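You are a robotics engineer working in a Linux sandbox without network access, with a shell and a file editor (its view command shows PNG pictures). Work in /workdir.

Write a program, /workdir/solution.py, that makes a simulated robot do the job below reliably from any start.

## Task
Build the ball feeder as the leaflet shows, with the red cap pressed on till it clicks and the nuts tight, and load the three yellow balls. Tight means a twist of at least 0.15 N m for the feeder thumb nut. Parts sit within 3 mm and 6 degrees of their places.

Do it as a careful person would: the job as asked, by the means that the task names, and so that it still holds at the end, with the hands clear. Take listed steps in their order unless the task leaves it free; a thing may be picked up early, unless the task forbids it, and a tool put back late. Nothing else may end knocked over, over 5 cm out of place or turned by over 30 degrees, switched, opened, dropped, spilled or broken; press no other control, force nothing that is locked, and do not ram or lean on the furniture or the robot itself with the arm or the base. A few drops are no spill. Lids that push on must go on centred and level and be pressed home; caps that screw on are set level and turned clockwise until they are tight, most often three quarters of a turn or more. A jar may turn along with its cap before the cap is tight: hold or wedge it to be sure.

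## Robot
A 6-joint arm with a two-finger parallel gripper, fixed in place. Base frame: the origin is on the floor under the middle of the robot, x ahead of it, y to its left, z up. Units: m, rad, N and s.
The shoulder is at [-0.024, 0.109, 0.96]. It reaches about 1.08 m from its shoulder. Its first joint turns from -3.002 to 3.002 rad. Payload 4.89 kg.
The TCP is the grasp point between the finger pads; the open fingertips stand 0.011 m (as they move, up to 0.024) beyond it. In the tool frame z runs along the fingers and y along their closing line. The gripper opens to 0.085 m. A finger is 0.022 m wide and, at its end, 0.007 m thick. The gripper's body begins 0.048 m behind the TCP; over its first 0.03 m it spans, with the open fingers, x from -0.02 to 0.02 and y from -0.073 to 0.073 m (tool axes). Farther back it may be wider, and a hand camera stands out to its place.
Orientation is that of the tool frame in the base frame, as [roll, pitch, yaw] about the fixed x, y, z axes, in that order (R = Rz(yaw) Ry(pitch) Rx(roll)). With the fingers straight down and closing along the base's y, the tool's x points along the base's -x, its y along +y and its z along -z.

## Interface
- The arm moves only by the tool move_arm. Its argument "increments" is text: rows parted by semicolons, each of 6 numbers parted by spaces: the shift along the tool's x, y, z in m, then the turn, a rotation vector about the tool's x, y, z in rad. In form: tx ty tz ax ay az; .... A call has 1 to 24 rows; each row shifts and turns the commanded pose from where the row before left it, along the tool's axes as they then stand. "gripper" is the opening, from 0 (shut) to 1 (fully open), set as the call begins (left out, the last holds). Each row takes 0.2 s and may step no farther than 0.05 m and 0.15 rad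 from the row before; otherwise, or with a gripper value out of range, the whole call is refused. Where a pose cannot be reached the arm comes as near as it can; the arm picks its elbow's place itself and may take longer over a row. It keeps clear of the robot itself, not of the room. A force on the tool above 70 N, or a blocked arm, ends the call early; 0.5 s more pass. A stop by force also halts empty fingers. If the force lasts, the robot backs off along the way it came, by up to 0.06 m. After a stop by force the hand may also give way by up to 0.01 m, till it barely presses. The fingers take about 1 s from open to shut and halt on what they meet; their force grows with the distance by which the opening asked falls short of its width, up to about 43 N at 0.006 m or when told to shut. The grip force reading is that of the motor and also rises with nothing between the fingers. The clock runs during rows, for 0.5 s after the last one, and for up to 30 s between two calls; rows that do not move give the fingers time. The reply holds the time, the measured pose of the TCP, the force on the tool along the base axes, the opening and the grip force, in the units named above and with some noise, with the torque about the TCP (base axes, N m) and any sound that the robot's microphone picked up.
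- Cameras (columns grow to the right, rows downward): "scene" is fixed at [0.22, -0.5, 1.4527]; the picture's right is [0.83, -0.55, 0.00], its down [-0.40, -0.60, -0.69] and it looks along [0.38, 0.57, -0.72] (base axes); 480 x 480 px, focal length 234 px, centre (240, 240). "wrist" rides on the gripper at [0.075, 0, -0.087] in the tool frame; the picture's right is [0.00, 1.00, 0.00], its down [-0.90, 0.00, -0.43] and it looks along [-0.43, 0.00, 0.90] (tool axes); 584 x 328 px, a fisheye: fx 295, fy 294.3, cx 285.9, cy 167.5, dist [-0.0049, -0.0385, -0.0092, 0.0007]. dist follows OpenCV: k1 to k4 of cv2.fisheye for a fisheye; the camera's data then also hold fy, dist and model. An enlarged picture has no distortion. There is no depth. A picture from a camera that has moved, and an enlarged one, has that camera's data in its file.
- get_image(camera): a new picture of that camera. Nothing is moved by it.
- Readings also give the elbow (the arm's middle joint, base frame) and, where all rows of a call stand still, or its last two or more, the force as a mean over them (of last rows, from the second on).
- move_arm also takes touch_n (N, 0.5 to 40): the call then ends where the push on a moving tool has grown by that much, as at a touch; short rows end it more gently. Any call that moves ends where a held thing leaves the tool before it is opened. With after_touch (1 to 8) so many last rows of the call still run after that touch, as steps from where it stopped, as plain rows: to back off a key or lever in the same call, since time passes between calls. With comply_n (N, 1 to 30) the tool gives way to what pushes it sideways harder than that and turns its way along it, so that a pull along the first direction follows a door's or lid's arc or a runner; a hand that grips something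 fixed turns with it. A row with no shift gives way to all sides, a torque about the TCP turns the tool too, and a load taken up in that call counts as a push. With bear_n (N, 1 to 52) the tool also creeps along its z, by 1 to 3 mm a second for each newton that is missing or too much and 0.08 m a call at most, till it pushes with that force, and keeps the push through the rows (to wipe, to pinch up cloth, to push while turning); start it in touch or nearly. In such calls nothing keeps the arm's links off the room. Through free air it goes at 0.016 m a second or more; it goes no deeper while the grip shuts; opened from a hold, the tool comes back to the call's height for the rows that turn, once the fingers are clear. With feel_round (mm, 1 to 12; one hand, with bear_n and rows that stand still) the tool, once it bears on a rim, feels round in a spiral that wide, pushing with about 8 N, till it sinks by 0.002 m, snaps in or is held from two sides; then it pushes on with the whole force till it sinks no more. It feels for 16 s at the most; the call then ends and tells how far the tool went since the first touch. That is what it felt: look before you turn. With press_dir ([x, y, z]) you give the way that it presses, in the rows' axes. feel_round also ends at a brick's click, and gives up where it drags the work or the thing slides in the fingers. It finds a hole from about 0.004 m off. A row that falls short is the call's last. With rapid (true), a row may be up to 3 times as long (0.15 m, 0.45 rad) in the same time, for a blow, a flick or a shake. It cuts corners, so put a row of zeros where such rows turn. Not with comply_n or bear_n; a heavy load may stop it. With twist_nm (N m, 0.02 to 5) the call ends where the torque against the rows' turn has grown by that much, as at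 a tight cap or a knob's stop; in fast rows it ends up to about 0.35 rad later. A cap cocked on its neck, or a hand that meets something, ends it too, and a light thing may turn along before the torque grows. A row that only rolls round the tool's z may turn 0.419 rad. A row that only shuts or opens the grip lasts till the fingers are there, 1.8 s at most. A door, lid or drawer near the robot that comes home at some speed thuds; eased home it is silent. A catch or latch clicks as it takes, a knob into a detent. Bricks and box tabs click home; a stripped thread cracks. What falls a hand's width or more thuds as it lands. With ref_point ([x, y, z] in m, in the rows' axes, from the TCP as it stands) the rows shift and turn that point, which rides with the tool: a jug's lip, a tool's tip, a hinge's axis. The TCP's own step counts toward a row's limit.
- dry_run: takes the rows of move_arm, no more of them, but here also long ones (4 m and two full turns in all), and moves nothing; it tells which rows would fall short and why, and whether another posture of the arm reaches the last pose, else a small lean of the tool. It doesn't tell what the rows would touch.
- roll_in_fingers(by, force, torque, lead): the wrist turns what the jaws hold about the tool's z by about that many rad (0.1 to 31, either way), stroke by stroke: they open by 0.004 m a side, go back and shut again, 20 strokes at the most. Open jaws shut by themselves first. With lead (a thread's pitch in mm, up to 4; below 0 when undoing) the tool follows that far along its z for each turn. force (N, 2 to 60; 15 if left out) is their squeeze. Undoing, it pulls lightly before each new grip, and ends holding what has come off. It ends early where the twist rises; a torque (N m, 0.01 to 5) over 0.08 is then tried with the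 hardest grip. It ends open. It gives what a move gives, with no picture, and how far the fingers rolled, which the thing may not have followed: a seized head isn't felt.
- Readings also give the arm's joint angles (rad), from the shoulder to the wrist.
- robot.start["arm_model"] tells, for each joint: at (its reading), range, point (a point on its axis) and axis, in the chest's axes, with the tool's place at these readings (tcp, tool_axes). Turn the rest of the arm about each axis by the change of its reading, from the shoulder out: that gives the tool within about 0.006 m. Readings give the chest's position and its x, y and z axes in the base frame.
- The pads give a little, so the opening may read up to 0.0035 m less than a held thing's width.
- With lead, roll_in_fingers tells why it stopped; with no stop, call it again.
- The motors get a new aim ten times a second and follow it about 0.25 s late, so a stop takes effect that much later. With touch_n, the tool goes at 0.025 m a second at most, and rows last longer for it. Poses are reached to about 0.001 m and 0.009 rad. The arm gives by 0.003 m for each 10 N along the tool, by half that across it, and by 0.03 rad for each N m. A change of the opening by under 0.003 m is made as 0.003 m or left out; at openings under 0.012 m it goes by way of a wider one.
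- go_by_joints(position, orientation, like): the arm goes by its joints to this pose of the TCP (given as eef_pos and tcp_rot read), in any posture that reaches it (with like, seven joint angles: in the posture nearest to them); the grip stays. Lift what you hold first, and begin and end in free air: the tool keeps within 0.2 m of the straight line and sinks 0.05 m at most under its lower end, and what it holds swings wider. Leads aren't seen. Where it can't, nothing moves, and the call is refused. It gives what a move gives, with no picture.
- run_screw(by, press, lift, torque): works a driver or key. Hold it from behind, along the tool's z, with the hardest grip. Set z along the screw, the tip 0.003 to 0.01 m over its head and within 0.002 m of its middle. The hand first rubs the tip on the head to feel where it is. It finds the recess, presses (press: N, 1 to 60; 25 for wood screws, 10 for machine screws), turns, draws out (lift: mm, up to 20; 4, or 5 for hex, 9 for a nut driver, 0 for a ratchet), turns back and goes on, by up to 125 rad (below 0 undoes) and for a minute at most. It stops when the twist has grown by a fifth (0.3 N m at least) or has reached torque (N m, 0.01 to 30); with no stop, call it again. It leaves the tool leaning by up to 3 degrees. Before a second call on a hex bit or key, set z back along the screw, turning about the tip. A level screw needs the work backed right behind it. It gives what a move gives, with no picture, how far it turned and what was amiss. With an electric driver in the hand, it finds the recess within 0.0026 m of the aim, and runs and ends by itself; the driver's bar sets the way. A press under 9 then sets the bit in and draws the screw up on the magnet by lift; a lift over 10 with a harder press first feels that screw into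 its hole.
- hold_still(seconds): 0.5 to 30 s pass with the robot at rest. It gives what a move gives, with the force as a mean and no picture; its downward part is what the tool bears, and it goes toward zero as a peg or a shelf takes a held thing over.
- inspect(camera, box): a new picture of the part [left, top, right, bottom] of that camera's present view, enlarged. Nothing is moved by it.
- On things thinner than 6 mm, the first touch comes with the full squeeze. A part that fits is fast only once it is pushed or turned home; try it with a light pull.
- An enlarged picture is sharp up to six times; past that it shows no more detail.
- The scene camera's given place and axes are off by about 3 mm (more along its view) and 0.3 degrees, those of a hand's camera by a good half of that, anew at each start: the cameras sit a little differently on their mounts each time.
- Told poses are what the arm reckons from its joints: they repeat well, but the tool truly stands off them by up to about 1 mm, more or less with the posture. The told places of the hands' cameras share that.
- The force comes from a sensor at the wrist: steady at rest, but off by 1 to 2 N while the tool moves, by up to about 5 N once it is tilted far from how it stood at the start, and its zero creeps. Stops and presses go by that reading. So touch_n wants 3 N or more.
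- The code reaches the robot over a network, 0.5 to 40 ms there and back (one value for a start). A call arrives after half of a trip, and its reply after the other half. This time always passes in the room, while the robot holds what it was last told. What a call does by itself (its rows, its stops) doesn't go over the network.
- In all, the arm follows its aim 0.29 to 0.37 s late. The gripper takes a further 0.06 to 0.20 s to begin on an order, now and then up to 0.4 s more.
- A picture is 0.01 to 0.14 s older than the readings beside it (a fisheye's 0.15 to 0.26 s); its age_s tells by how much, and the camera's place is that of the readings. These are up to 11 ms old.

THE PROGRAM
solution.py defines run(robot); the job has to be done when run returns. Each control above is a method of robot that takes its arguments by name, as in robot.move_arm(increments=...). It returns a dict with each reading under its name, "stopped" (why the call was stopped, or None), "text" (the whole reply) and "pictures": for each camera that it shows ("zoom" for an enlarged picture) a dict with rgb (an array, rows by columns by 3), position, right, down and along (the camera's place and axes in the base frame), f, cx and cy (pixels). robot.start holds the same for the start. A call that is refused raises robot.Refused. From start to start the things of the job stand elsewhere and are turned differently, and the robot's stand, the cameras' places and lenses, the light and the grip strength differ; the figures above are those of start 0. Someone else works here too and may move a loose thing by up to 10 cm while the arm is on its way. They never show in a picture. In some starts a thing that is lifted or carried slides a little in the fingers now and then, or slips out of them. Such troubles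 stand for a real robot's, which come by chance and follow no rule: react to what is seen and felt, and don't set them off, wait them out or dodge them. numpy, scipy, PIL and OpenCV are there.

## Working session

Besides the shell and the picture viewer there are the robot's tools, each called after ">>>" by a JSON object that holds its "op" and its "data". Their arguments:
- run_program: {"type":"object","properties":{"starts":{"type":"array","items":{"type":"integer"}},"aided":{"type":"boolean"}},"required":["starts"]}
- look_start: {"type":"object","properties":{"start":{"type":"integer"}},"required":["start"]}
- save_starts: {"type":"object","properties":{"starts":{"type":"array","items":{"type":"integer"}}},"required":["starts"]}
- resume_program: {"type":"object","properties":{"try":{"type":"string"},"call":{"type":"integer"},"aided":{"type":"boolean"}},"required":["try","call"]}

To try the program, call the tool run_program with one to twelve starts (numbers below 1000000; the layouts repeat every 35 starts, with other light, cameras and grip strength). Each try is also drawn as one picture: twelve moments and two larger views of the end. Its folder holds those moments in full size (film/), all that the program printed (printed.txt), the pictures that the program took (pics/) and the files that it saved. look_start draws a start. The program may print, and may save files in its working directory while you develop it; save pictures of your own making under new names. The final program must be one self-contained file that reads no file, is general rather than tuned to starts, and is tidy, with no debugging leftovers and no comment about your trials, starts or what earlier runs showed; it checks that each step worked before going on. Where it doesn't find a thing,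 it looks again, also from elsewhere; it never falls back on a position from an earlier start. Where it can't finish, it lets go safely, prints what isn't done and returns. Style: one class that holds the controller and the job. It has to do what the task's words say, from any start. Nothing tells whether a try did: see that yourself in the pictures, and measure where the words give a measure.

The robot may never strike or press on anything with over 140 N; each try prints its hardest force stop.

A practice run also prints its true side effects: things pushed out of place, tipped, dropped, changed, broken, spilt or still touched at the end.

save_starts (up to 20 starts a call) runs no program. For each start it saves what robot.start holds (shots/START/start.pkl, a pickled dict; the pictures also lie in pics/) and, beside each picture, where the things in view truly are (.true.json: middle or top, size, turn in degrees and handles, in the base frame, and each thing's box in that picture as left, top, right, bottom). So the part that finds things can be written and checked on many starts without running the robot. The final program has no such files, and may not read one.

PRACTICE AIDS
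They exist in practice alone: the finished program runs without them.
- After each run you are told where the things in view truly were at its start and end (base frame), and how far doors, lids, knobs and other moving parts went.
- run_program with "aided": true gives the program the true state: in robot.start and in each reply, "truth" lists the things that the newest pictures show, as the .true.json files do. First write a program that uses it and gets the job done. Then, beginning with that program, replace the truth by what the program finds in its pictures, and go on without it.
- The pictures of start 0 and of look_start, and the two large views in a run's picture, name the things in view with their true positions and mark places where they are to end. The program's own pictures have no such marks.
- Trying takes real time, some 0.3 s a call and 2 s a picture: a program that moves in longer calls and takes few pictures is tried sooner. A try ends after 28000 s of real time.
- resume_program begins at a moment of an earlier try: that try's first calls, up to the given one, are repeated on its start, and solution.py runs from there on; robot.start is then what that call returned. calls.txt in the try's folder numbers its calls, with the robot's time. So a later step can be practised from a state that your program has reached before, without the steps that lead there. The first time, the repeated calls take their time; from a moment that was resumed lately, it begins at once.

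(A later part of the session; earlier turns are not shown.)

View /tmp/a.png

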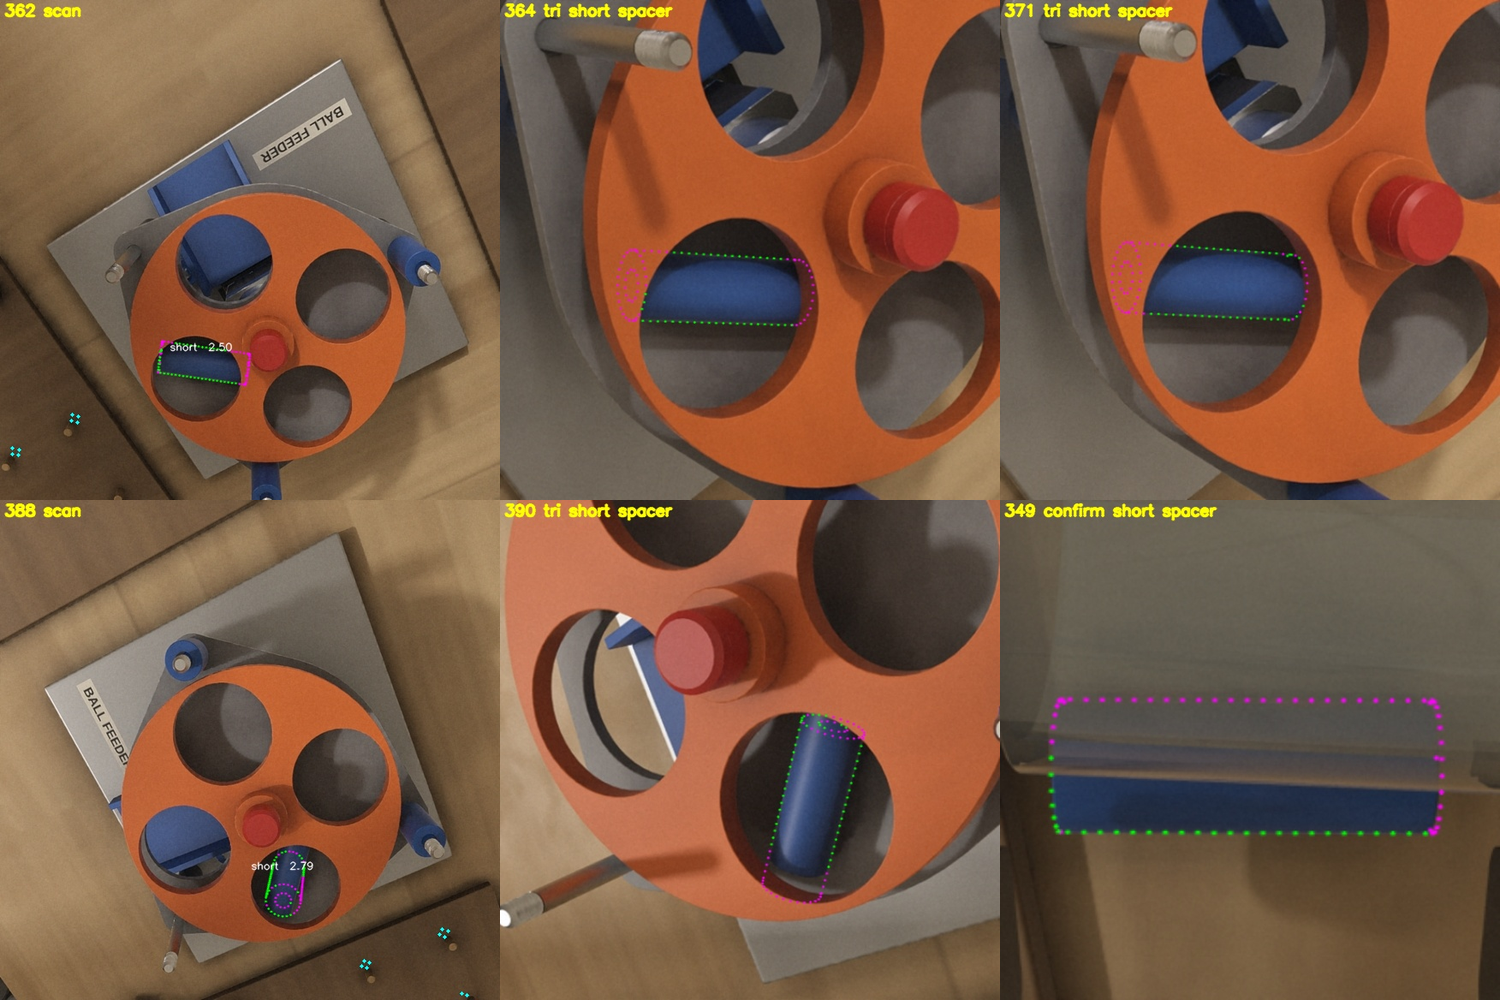

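```bash
cd /workdir && ls && wc -l src/*.py && cat src/e_job.py
```

```text
__pycache__
build.sh
dev
pics
runs
shots
solution.py
src
src_021
src_022
src_022b
src_023
src_024
src_026
src_028
start0
  187 src/a_head.py
  259 src/b_arm.py
  428 src/c_vision.py
  303 src/d_world.py
  522 src/e_job.py
 1699 total

    # ------------------------------------------------------------------ planning a grip

    def holds(self, part, lying):
        """Poses of the tool on a part, relative to its grip's site, each with the width between the fingers, the
        line that the pads bear on and a cost.

        Leaning fingers may take a round part off centre, and one that lies can also be taken by its two faces.
        """
        site, band, width, _ = GRIPS[part.name]
        site, width = site[2] * MM, width * MM
        line = (np.arange(band[0] + 0.25, band[1], 0.5)[:, None] * MM - site) * UP
        for lean in np.radians(LEANS):
            attitude = DOWN @ turn(y=lean)
            tip = 0.011 * (UP + attitude[:3, 2])
            corners = tip[2] + 0.011 * np.array([1, -1]) * attitude[2, 0]
            if abs(lean) < math.pi / 2:
                tip[2] -= min(0.0, corners.min())
            else:
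                tip[2] -= max(0.0, site + corners.max() - part.height + 1.5 * MM)
            way, span = (UP, 0.021) if lying else (np.array([np.sign(attitude[0, 2]), 0, 0]), 0.009)
            for off in np.arange(0, span, 0.002) if 0.5 < abs(lean) < 2.6 and not part.folds else (0.0,):
                yield placed(attitude, tip - off * way) @ shift(z=-self.fingertip(width)), width, line, 10 * off
        if lying and not part.folds and part.height < 0.07:
            for roll in (math.pi / 2, -math.pi / 2):
                across = shift(z=part.height / 2 - site) @ turn(y=math.pi / 2) @ turn(z=roll)
                yield across @ shift(z=0.006 - self.fingertip(part.height)), part.height, apply(across, ACROSS), 0.3

    def grips(self, thing):
        """Ways to take the thing from above: each with the thing's pose, spun if it is round, and the tool's on it."""
        part, pose = thing.part, thing.pose
        site, _, _, headings = GRIPS[part.name]
        if part.name == 'ball':
            pose = shift(*self.middle(thing) - part.centre)
        elif not part.folds and 0.02 < tilt_of(pose) < 3.12:
            pose = pose @ turn(z=math.atan2(pose[2, 1], pose[2, 0]))
        ends = [pose] + [self.upended(part, pose)] * part.reversible
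        holds = list(self.holds(part, abs(pose[2, 2]) < 0.7))
        for end in (end for end in ends if end[2, 2] > -0.3 or not part.reversible):
            for heading, (hold, width, line, cost) in itertools.product(np.radians(headings), holds):
                spin, frame = turn(z=heading), shift(*np.array(site) * MM)
                spun, frame = (end, frame @ spin) if part.folds else (end @ spin, frame)
                if (spun @ frame @ hold)[2, 2] < -0.55:
                    yield Record(pose=spun, tool=frame @ hold, width=width, line=apply(frame, line), cost=cost,
                                 give=0.0045)

    def pinches(self, thing):
        """Rough grips from any side, in which a small thing turns until it sits between the fingers."""
        middle, body = self.middle(thing), apply(thing.pose, thing.part.skin)
        line = apply(inverse(thing.pose), middle + ACROSS)
        for heading, lean in itertools.product(np.radians(ANY), np.radians(LEANS[:13])):
            tool = placed(turn(z=heading) @ DOWN @ turn(y=lean), middle)
            width = np.ptp(body @ tool[:3, 1])
            if width < 0.07:
                tool = inverse(thing.pose) @ tool @ shift(z=0.008 - self.fingertip(width))
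                yield Record(pose=thing.pose, tool=tool, width=width, line=line, cost=10 * width, give=width - 0.01)

    def firmness(self, grip, tool):
        """How well the pads bear on the part with the tool at this pose, from 0 to 1."""
        x, _, z = apply(inverse(tool) @ grip.pose, grip.line).T
        return min(1.0, ((abs(x) < 0.0105) & (z < self.fingertip(grip.width))).sum() / min(len(x), 20))

    def strain(self, tool, width, play, points, stretch=False):
        """What it costs to come down to this pose of the tool and leave it; infinite if it can't be done.

        A hand that may not lean is allowed the arm's full stretch.
        """
        way = [tool, tool @ shift(z=-0.03), self.raised(tool @ shift(z=-0.03), 0.06)]
        high = self.raised(tool, max(0.0, self.bench + 0.24 - tool[2, 3]))
        gap = min(self.gap(tool, width, points, play=play), 0.03)
        if gap < 1.5 * MM or not (self.reachable(self.raised(tool, 0.014)) if stretch else
                                  all(self.reachable(pose, EASY_REACH) for pose in way + [high])):
            return math.inf
        gap = min(gap, *(self.gap(pose, width + play, points) for pose in way[1:]))
        if gap < 1.5 * MM:
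            return math.inf
        return 3 * max(0.0, 1 - gap / 0.008) ** 2 + 0.3 * (1 - gap / 0.03) + 0.05 * abs(self.wrist(tool)[1])

    def takes(self, thing, grips, snug=False):
        """Those of the grips that can be made on the thing where it lies, the easiest first.

        If snug, the fingers may also open less and come down off centre, to get into a tight place.
        """
        middle = self.middle(thing)
        points = self.obstacles(without=thing, near=middle)
        own = apply(thing.pose, thing.part.cloud)
        floor = apply(thing.pose, thing.part.skin)[:, 2].min() - thing.part.pitch / 2
        if floor > self.bench + 0.05:
            floor = points[(norm(points[:, :2] - middle[:2], axis=1) < 0.008) & (points[:, 2] < middle[2]), 2].max(initial=floor)
        heading = self.coordinates(self.tool)[5]
        styles = [(0.0, JAW_PLAY, 0.0)] + [(aside * MM, 0.0055, 1 + abs(aside) / 10) for aside in (0, 3, -3, 6, -6)] * snug
        found = []
        for grip, (aside, play, cost) in itertools.product(grips, styles):
            take = grip.pose @ grip.tool @ shift(x=aside)
            slant = tilt_of(take @ DOWN)
            if cost and slant > 0.65:
                continue
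            soles = apply(take, np.array([(x * high[0], side * y, high[2]) for low, high in self.hand(grip.width, play)[:3]
                                          for x in (-1, -0.5, 0, 0.5, 1) for y in (low[1], high[1]) for side in (1, -1)]))
            lift = max(0.0, (np.maximum(self.ground(soles), floor) + 1.5 * MM - soles[:, 2]).max())
            take = self.raised(take, lift)
            firmness = self.firmness(grip, take)
            if (firmness < 0.45 or self.lowest(take, grip.width + play) < self.bench + MM
                    or self.gap(take, grip.width + play, own) < 0.5 * MM):
                continue
            cost += (grip.cost + self.strain(take, grip.width, play, points) + 2 * slant ** 2 + slant + 20 * lift
                     + 3 * (1 - firmness) + 0.03 * abs(self.coordinates(take)[5] - heading))
            if cost < math.inf:
                found.append(Record(**dict(vars(grip), tool=inverse(grip.pose) @ take, play=play, cost=cost, firm=firmness > 0.75)))
        return sorted(found, key=lambda grip: grip.cost)

    def plan(self, thing, grips, targets, steepest=1.0):
        """The best of the grips to take the thing to one of the target poses, or None."""
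        points = self.obstacles(without=thing, near=targets[0][:3, 3])
        targets = np.array(targets)
        floors = [apply(target, thing.part.cloud)[:, 2].min() + MM / 2 for target in targets]
        askew = abs(np.sin(2 * np.arccos(np.clip(targets[:, 2, 2], -1, 1))))
        best, strains = Record(cost=math.inf), {}
        for grip in grips:
            puts = targets @ grip.tool
            slants = np.arccos(np.clip(-puts[:, 2, 2], -1, 1))
            costs = grip.cost + 2 * slants ** 2 + askew / 2
            for k in np.flatnonzero((costs < best.cost) & (slants <= steepest)):
                key = tuple(puts[k].round(3).ravel())
                if key not in strains:
                    clear = self.lowest(puts[k], grip.width + JAW_PLAY) > floors[k]
                    strains[key] = self.strain(puts[k], grip.width, JAW_PLAY, points, steepest < 0.1) if clear else math.inf
                if costs[k] + strains[key] < best.cost:
                    swing = abs(self.coordinates(puts[k])[5] - self.coordinates(grip.pose @ grip.tool)[5])
                    best = min(best, Record(cost=costs[k] + strains[key] + 0.03 * swing, grip=grip, target=targets[k]),
                               key=lambda option: option.cost)
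        return best if best.cost < math.inf else None

    # ------------------------------------------------------------------ taking and letting go

    def confirm(self, thing):
        """Trims the thing's pose in a picture from close by; raises if it doesn't show there.

        Where that has happened before and the thing was plainly found again, the close view is merely a poor one.
        """
        view, seen = self.picture_of(thing), Record(part=thing.part, pose=thing.pose)
        self.fit([seen], [view], [0.002, 0.002, 2e-5, 1e-3, 1e-3, 0.03], behind=self.built)
        if self.likeness(view, seen, self.built) > thing.part.proof and norm(self.middle(seen) - self.middle(thing)) < 0.004:
            thing.pose = seen.pose
        elif not self.doubted(thing) or thing.likeness < thing.part.proof + 0.6:
            self.doubts.append((thing.part.name, self.middle(thing)))
            raise RuntimeError(f'the {thing.part.name} does not show where it was')

    def take(self, thing, grip):
        """Grips the thing and lifts it."""
        name, jaws = thing.part.name, grip.width + grip.play
        thing.pose = grip.pose
        depth = self.fingertip(grip.width) - apply(inverse(grip.tool), thing.part.cloud)[:, 2].min()
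        back = shift(z=-depth - 0.015)
        self.travel(thing.pose @ grip.tool @ back, jaws, wary=0.05)
        self.confirm(thing)
        grip.pose, goal = thing.pose, thing.pose @ grip.tool
        if norm((goal @ back - self.order)[:3, 3]) > MM:
            self.move(goal @ back)
        self.align(goal @ back, self.fingertip(grip.width) * UP, 0.8 * MM)
        self.move(goal @ shift(z=-0.014), *self.between(goal @ shift(z=-0.014), goal, 0.0025), stride=0.005, touch_n=4)
        if (inverse(self.tool) @ goal)[2, 3] > 0.003:
            if self.firmness(grip, self.tool @ shift(z=-MM)) < 0.45:
                self.note_bump()
                self.move(goal @ back, stride=0.01)
                raise RuntimeError(f'a finger met something beside the {name}')
            self.move(self.order @ shift(z=-MM))
        self.set_jaws(grip.width - BALL_SQUEEZE if name == 'ball' else 0)
        if not -grip.give < self.opening - grip.width < 0.003:
            if self.opening > grip.width:
                self.note_bump()
            self.set_jaws(jaws)
            self.move(goal @ back, stride=0.01)
            raise RuntimeError(f'the fingers did not close on the {name}')
        self.loose = [t for t in self.loose if t is not thing]
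        self.held = Record(part=thing.part, pose=inverse(self.tool) @ thing.pose, width=grip.width,
                           origin=thing.pose, taken=self.order)
        self.bumps = self.bumps[:0]
        self.visited.append(self.middle(thing)[:2])
        self.move(self.raised(self.order, 0.025), stride=0.006)
        self.rise()
        self.look_in_hand()

    def look_in_hand(self, wary=False):
        """Finds how the part sits in the fingers now; tells whether it could be made out.

        One picture tells little of distance, so the part is first taken to be where it was, then to have
        slid up or down, and only then to have swung as well.
        """
        view = self.picture_of(self.held_thing())
        start, view.held = view.held, None
        if start.part.name == 'ball':
            return self.painted(view, start) > 0.4 or self.lose()
        axes = turn(z=math.atan2(-self.tool[0, 1], self.tool[1, 1]))
        pads = self.tool @ shift(z=self.fingertip(self.held.width) - 0.008)
        slides = np.arange(-0.003, apply(start.pose, start.part.cloud)[:, 2].max() - pads[2, 3] + 0.008, 0.003)
        swings = [side * angle for angle in (0.04, 0.12, 0.2, 0.3, 0.42, 0.55, 0.7, 0.9) for side in (1, -1)]
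        tight, loose = [1e-4, 7e-4, 2.5e-4, 0.003, 0.003, 0.03], [0.002, 7e-4, 0.002, 0.005, 0.1, 0.03]
        best = Record(score=-1)
        for doubt, slack, changes in ((0.0, loose if wary else tight, [(0, 0)]), (0.1, tight, itertools.product(slides, [0])),
                                      (0.25, loose, itertools.product(slides[1::2], swings))):
            for slide, swing in changes:
                trial = Record(part=start.part, pose=self.raised(pads @ turn(y=swing) @ inverse(pads) @ start.pose, -slide))
                share = self.fit([trial], [view], slack, axes=axes)
                shown = [self.in_frame(view, apply(t.pose, t.part.cloud)).mean() for t in (start, trial)]
                trial.likeness = self.likeness(view, trial) - max(0.0, shown[0] - shown[1])
                trial.score = trial.likeness + share / 2 - doubt - abs(swing) / 2
                best = max(best, trial, key=lambda option: option.score)
            if best.score > 2.4:
                break
        if best.likeness > start.part.proof:
            self.held.pose = inverse(self.tool) @ best.pose
        return best.likeness > start.part.proof

    def let_go(self):
        """Opens the fingers a little and draws them back from the part, and up clear of the feeder."""
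        held, self.held = self.held, None
        depth = self.fingertip(held.width) - apply(held.pose, held.part.cloud)[:, 2].min()
        self.set_jaws(held.width + JAW_PLAY)
        back = self.order @ shift(z=-depth - 0.015)
        self.move(back, self.raised(back, max(0.0, self.bench + 0.15 - self.lowest(back, self.opening))), stride=0.015, settle=2)

    def lower(self, goal, beyond, feel=True, force=7):
        """Takes the held part straight down to the goal, and beyond it till it bears, feeling round where it catches.

        Tells how far it stays above the goal.
        """
        left, spirals = math.inf, 2 * feel
        home = 0.0015 if self.held.part.size > 0.11 else 0.003      # a plate that hangs on one rod is nearly down
        for _ in range(8):
            heights = [self.order[2, 3] - goal[2, 3]]
            while heights[-1] > -beyond or len(heights) < 2:
                heights.append(heights[-1] - (0.005 if 0.009 < heights[-1] < heights[0] - 0.02 else 0.0016))
            self.move(*[self.raised(goal, height) for height in heights[1:]], touch_n=force)
            before, left = left, self.tool[2, 3] - goal[2, 3]
            if left < home or before - left < 0.001 and not spirals:
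                break
            if before - left < 0.001:
                self.send([np.zeros(6)] * 2, bear_n=6, feel_round=3, press_dir=(-self.tool[2, :3]).round(4).tolist())
                self.order, spirals = self.tool, spirals - 1
                goal = placed(goal, np.r_[self.tool[:2, 3], goal[2, 3]])
        return left

    def set_down(self, pose, back=False):
        """Puts the held part down on the bench, at this pose or on whatever is under it.

        Unless it goes back to where it came from, it is let go only once it is felt to bear.
        """
        self.travel(self.raised(pose, 0.05) @ inverse(self.held.pose))
        before = self.held.pose
        self.look_in_hand()
        goal = pose @ inverse(self.held.pose)
        if not self.reachable(goal):
            goal = pose @ inverse(before)
        self.move(self.raised(goal, 0.03), stride=0.005, touch_n=4)
        self.align(self.raised(goal, 0.03), self.held.pose[:3, 3], 0.8 * MM)
        if self.lower(goal, 0.004 if back else 0.012, back, 4) < -0.011 and not back:
            raise RuntimeError('there is nothing under the part')
        thing = self.held_thing()
        self.let_go()
        thing.score, thing.view = 3.0, None
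        self.loose.append(thing)
        return thing

    # ------------------------------------------------------------------ parts that lie awkwardly

    def free_spot(self, near):
        """A point on the bench with plain, empty wood all round it."""
        sure = [t for t in self.loose if t.score > 2.9 and t.part.colour in VIVID]
        known = np.array([self.middle(t)[:2] for t in self.built[:1] + sure] + self.visited + [near[:2]])
        spread = cv2.convexHull(np.float32(known))
        options = []
        for place in self.visited[5:6] + [near, known.mean(0)]:
            view = self.scan(place, 0.55)
            scale = self.coarse_scale(view)
            light, foreign = self.coarse(view.light, scale), self.coarse(view.foreign, scale)
            rough = ndimage.maximum_filter(ndimage.gaussian_gradient_magnitude(light, 1.5) * 25 + foreign, 41,
                                           mode='constant', cval=9)
            points = self.obstacles()
            for row, column in np.argwhere(rough[::8, ::8] < 1) * 8:
                spot = self.on_plane(view, np.array([column, row]) / scale, self.bench)
                if cv2.pointPolygonTest(spread, tuple(spot[:2]), True) > -0.02:
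                    room = (norm(points[:, :2] - spot[:2], axis=1) - 0.6 * (points[:, 2] - self.bench)).min()
                    far = max(0.0, abs(norm((spot - self.shoulder)[:2]) - 0.6) - 0.1)
                    options.append((rough[row, column] + 12 * max(0.0, 0.09 - room) + 5 * far, tuple(spot)))
            if min(options, default=[9])[0] < 0.6:
                break
        if not options:
            raise RuntimeError('there is no free place on the bench')
        return np.array(min(options)[1])

    def plan_move(self, thing, spot):
        """A plan that stands the thing up at the spot, or else lays it on its side or its head there, or None.

        A squat part may be let go at a slant, from which it drops into the stance by itself. A part that is
        laid down gets a new heading, and not away from the arm, which could not reach round it to stand it up.
        """
        part, grips = thing.part, self.takes(thing, self.grips(thing), snug=True)
        slants = (0.0, 0.35, -0.35) if part.height < 2 * part.radius and not part.folds else (0.0,)
        for tilts in [(0.0,)] if part.folds else [(0.0,), (math.pi / 2, -math.pi / 2), (math.pi,)]:
            targets = [placed(turn(z=a) @ turn(y=tilt + slant), spot) @ shift(*-part.centre)
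                       for slant in slants for tilt in tilts for a in np.radians(ANY)]
            targets = [pose for pose in targets if abs(pose[2, 2]) > 0.7 or (
                pose[:2, 2] @ (spot - self.shoulder)[:2] < 0.1 and pose[:3, 2] @ thing.pose[:3, 2] < 0.6)]
            plan = self.plan(thing, grips, [self.grounded(part, pose) for pose in targets])
            if plan:
                return plan
        targets = [self.grounded(part, placed(turn(z=a) @ thing.pose, spot)) for a in np.radians(ANY)]
        grips = self.takes(thing, self.pinches(thing), snug=True)
        return self.plan(thing, [grip for grip in grips if grip.firm], targets) or self.plan(thing, grips, targets)

    def grounded(self, part, pose):
        """The part's pose, raised or lowered till it touches the bench."""
        return self.raised(pose, self.bench - apply(pose, part.skin)[:, 2].min())

    def blocker(self, thing, spot):
        """The loose part that keeps the fingers from moving the thing to the spot, or None."""
        loose, self.loose = self.loose, [t for t in self.loose if t.part.name not in GRIPS]
        plan = self.plan_move(thing, spot)
        self.loose = loose
        if plan:
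            take, width = plan.grip.pose @ plan.grip.tool, plan.grip.width + plan.grip.play
            return min((t for t in loose if t is not thing and t.part.name in GRIPS), default=None,
                       key=lambda t: self.gap(take, width, apply(t.pose, t.part.cloud)))

    def make_ready(self, thing):
        """Makes a thing easier to take: moves it, or what hems it in, to a free spot. Tells where it is then."""
        name, place = thing.part.name, self.middle(thing)
        spot = self.free_spot(place)
        for depth in range(3):
            thing = self.find(thing.part.name, self.middle(thing))
            plan = self.plan_move(thing, spot)
            if plan:
                self.take(thing, plan.grip)
                moved = self.set_down(plan.target)
                return place if depth else self.middle(moved)
            thing = self.blocker(thing, spot)
            if not thing:
                break
        self.doubts.append((name, place))
        raise RuntimeError(f'the fingers can not get at the {name}')

    # ------------------------------------------------------------------ the steps of the leaflet

    def seat(self, step):
        """The pose in which the step's part belongs, centred on what carries it."""
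        base = self.built[0].pose
        seat = base @ step.seat
        if step.on != 'base':
            carrier = next(t for t in self.built if t.part.name == step.on)
            yaw = math.remainder(turn_of(inverse(base) @ carrier.pose)[2], math.pi / 2) if carrier.part.folds else 0
            top = apply(carrier.pose, carrier.part.height * UP)
            seat = placed(seat @ turn(z=yaw), np.r_[top[:2], seat[2, 3]])
        return seat

    def check_base(self):
        """Follows the base in a picture from where the hand is; raises if it is no longer about there."""
        view = self.picture_of(*self.built)
        group = [Record(part=t.part, pose=t.pose) for t in self.built]
        if self.fit(group, [view], [0.002, 0.002, 0.0002, 1e-4, 1e-4, 0.02], (12, 7, 4, 2.5, 2)) < 0.4:
            self.base_lost = True
            raise RuntimeError('the base is no longer where it was')
        self.built = group

    def fetch(self, step):
        """Takes the step's part in a grip that can put it on its seat; returns its turn about the seat's axis."""
        part = self.parts[step.name]
        spins = [turn(z=a) for a in np.arange(0, math.tau - 0.01, math.tau / (part.folds or 24))]
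        place = None
        for _ in range(5):
            thing = self.find(step.name, place)
            seat = self.raised(self.seat(step), step.drop)
            plan = self.plan(thing, self.takes(thing, self.grips(thing)), [seat @ spin for spin in spins], step.steepest)
            if plan:
                self.take(thing, plan.grip)
                return inverse(seat) @ plan.target
            place = self.make_ready(thing)
        raise RuntimeError(f'the {step.name} can not be taken the right way')

    def insert(self, step, spin):
        """Brings the held part down onto its seat."""
        above = max(step.lead_in + 0.012, self.bench + 0.15 - self.seat(step)[2, 3])
        for attempt in range(4):
            self.travel(self.raised(self.seat(step) @ spin, above) @ inverse(self.held.pose))
            self.delivered = step.name != 'nut'
            if not self.look_in_hand(wary=attempt % 2):
                raise RuntimeError(f'the {step.name} has turned in the fingers')
            self.check_base()
            goal = self.seat(step) @ spin @ inverse(self.held.pose)
            if not self.reachable(goal) or step.name == 'nut' and tilt_of(goal @ DOWN) > 0.05:
                raise RuntimeError(f'the {step.name} has turned in the fingers')
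            start = self.raised(goal, step.lead_in + 0.004)
            if self.move(self.raised(goal, above), start, stride=0.005, touch_n=5):
                self.align(start, self.held.pose[:3, 3])
                if step.name == 'nut':
                    if self.lower(self.raised(goal, NUT_RUN), 0.005, force=4) < 0.003 and self.screw(goal):
                        return
                elif -0.004 < self.lower(self.raised(goal, step.drop), 0.005 * (not step.drop)) < 0.003:
                    return
            self.move(placed(self.order, np.r_[self.order[:2, 3], goal[2, 3] + above]), stride=0.008)
        raise RuntimeError(f'the {step.name} does not go onto its seat')

    def screw(self, goal):
        """Runs the held nut down its thread; tells whether it came tight on its seat, else takes it off again."""
        held, self.held = self.held, None
        rolled, run = 0.0, NUT_RUN / MM * math.tau
        for _ in range(8):
            if self.tool[2, 3] < goal[2, 3] - MM:
                self.move(self.raised(self.order, 0.003), settle=2)
            turns = (self.tool[2, 3] - goal[2, 3]) / MM + 1.5
            torque = NUT_TORQUE if rolled < 1.3 * run else 0.8 * NUT_TORQUE       # weak fingers slip on a tight nut
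            self.note(self.robot.roll_in_fingers(by=min(31.0, turns * math.tau), lead=1.0, torque=torque, force=15))
            self.order, rolled = self.tool, rolled + abs(self.reply.get('fingers rolled', 0))
            if 'torque asked' in (self.reply['stopped'] or ''):
                if rolled > 0.85 * run or self.tool[2, 3] < goal[2, 3] + 0.0033:
                    self.held = held
                    return True
                break
        for _ in range(3):
            if self.opening > held.width + 0.003:
                self.note(self.robot.roll_in_fingers(by=-min(31.0, rolled + 6), lead=-1.0, force=15))
        self.order = self.tool
        self.set_jaws(0)
        self.held = held
        return False

    def seated(self, step):
        """Looks whether the step's part sits on its seat; returns it as it sits, or None."""
        thing = Record(part=self.parts[step.name], pose=self.seat(step))
        slack = [0.002, 0.002, 0.0002, 0.005, 0.005, 0.04]
        for slant in (0.0, 0.0) if step.name == 'ball' else (None, 0.3, 0.7):
            if slant is not None:
                self.aim(self.middle(thing), 0.25, slant, 0.5, thing, inward=0.22 * bool(slant))
            trial = Record(part=thing.part, pose=thing.pose)
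            view = self.picture_of(trial)
            share = self.fit([trial], [view], slack, behind=self.built)
            if step.name == 'ball':
                below = Record(part=thing.part, pose=self.raised(thing.pose, -thing.part.height))
                shows = self.painted(view, trial, self.built) > 0.65 and (
                    self.built[-1].part.name != 'ball' or share > self.fit([below], [view], slack, behind=self.built[:-1]))
            else:
                shows = share > 0.3 and self.likeness(view, trial, self.built) > thing.part.proof + 0.1
            if shows and norm(self.middle(trial) - self.middle(thing)) < 0.004:
                return trial

    def press_home(self, step):
        """Presses on the seated cap with the shut fingertips until it clicks."""
        top = apply(self.seat(step), self.parts[step.name].height * UP)
        goal = self.pose_at(np.r_[top + self.fingertip(0) * UP, 0, 0, self.coordinates(self.tool)[5]])
        self.travel(self.raised(goal, 0.03), 0.0)
        self.move(self.raised(goal, 0.003), stride=0.01)
        home = False
        for depth in np.arange(0.009, 0.024, 0.003):
            self.move(self.raised(goal, -depth), stride=0.002, settle=2)
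            home = 'snap' in self.sounds or 'click' in self.sounds
            if home or self.reply['force'][2] > 36:
                home = home or self.tool[2, 3] < goal[2, 3] + MM
                break
        self.move(self.raised(goal, 0.04), stride=0.008, settle=2, gripper=0.4)
        if not home:
            raise RuntimeError('the cap does not click')

    def fit_part(self, step):
        """Does one step of the leaflet."""
        if not (self.delivered and self.seated(step)):
            self.sounds, self.delivered = '', False
            self.insert(step, self.fetch(step))
            self.delivered = True
            self.let_go()
        if step.name == 'cap':
            self.press_home(step)
        thing = self.seated(step)
        if not thing:
            raise RuntimeError(f'the {step.name} is not to be seen on its seat')
        self.built.append(thing)
        self.delivered = False

    def recover(self):
        """After a mishap: gets clear, puts back what the hand still holds and finds the base again if need be."""
        self.rise()
        if self.held:
            pose, self.delivered = self.held.origin, False
            if tilt_of(inverse(self.held.taken) @ pose @ inverse(self.held.pose)) > 0.2:
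                pose = self.grounded(self.held.part, self.held.taken @ self.held.pose)
            self.set_down(pose, back=True)
        if self.base_lost:
            self.find_base()
            self.base_lost = False

    def build(self):
        """Works through the steps, and tries each again after a mishap."""
        mishaps = 0
        while len(self.built) <= len(STEPS):
            try:
                if mishaps:
                    self.recover()
                self.fit_part(STEPS[len(self.built) - 1])
                mishaps = 0
            except (RuntimeError, self.robot.Refused) as mishap:
                mishaps += 1
                if mishaps > 7:
                    raise
                print(f'Trying again: {mishap}.')

    def run(self):
        try:
            self.move(self.raised(self.order, max(0.0, self.bench + 0.35 - self.tool[2, 3])))
            self.find_base()
            for y in (-0.28, 0.0, 0.28):
                self.scan(self.middle(self.built[0]) + [0.02, y, 0], 0.6)
            self.build()
            print('The feeder is built and loaded.')
        except (RuntimeError, self.robot.Refused) as mishap:
            left = ', '.join(step.name for step in STEPS[max(0, len(self.built) - 1):])
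            print(f'Giving up: {mishap}. Not fitted: {left}.')
            self.base_lost = False
            with contextlib.suppress(RuntimeError, self.robot.Refused):
                self.recover()


def run(robot):
    FeederJob(robot).run()
```

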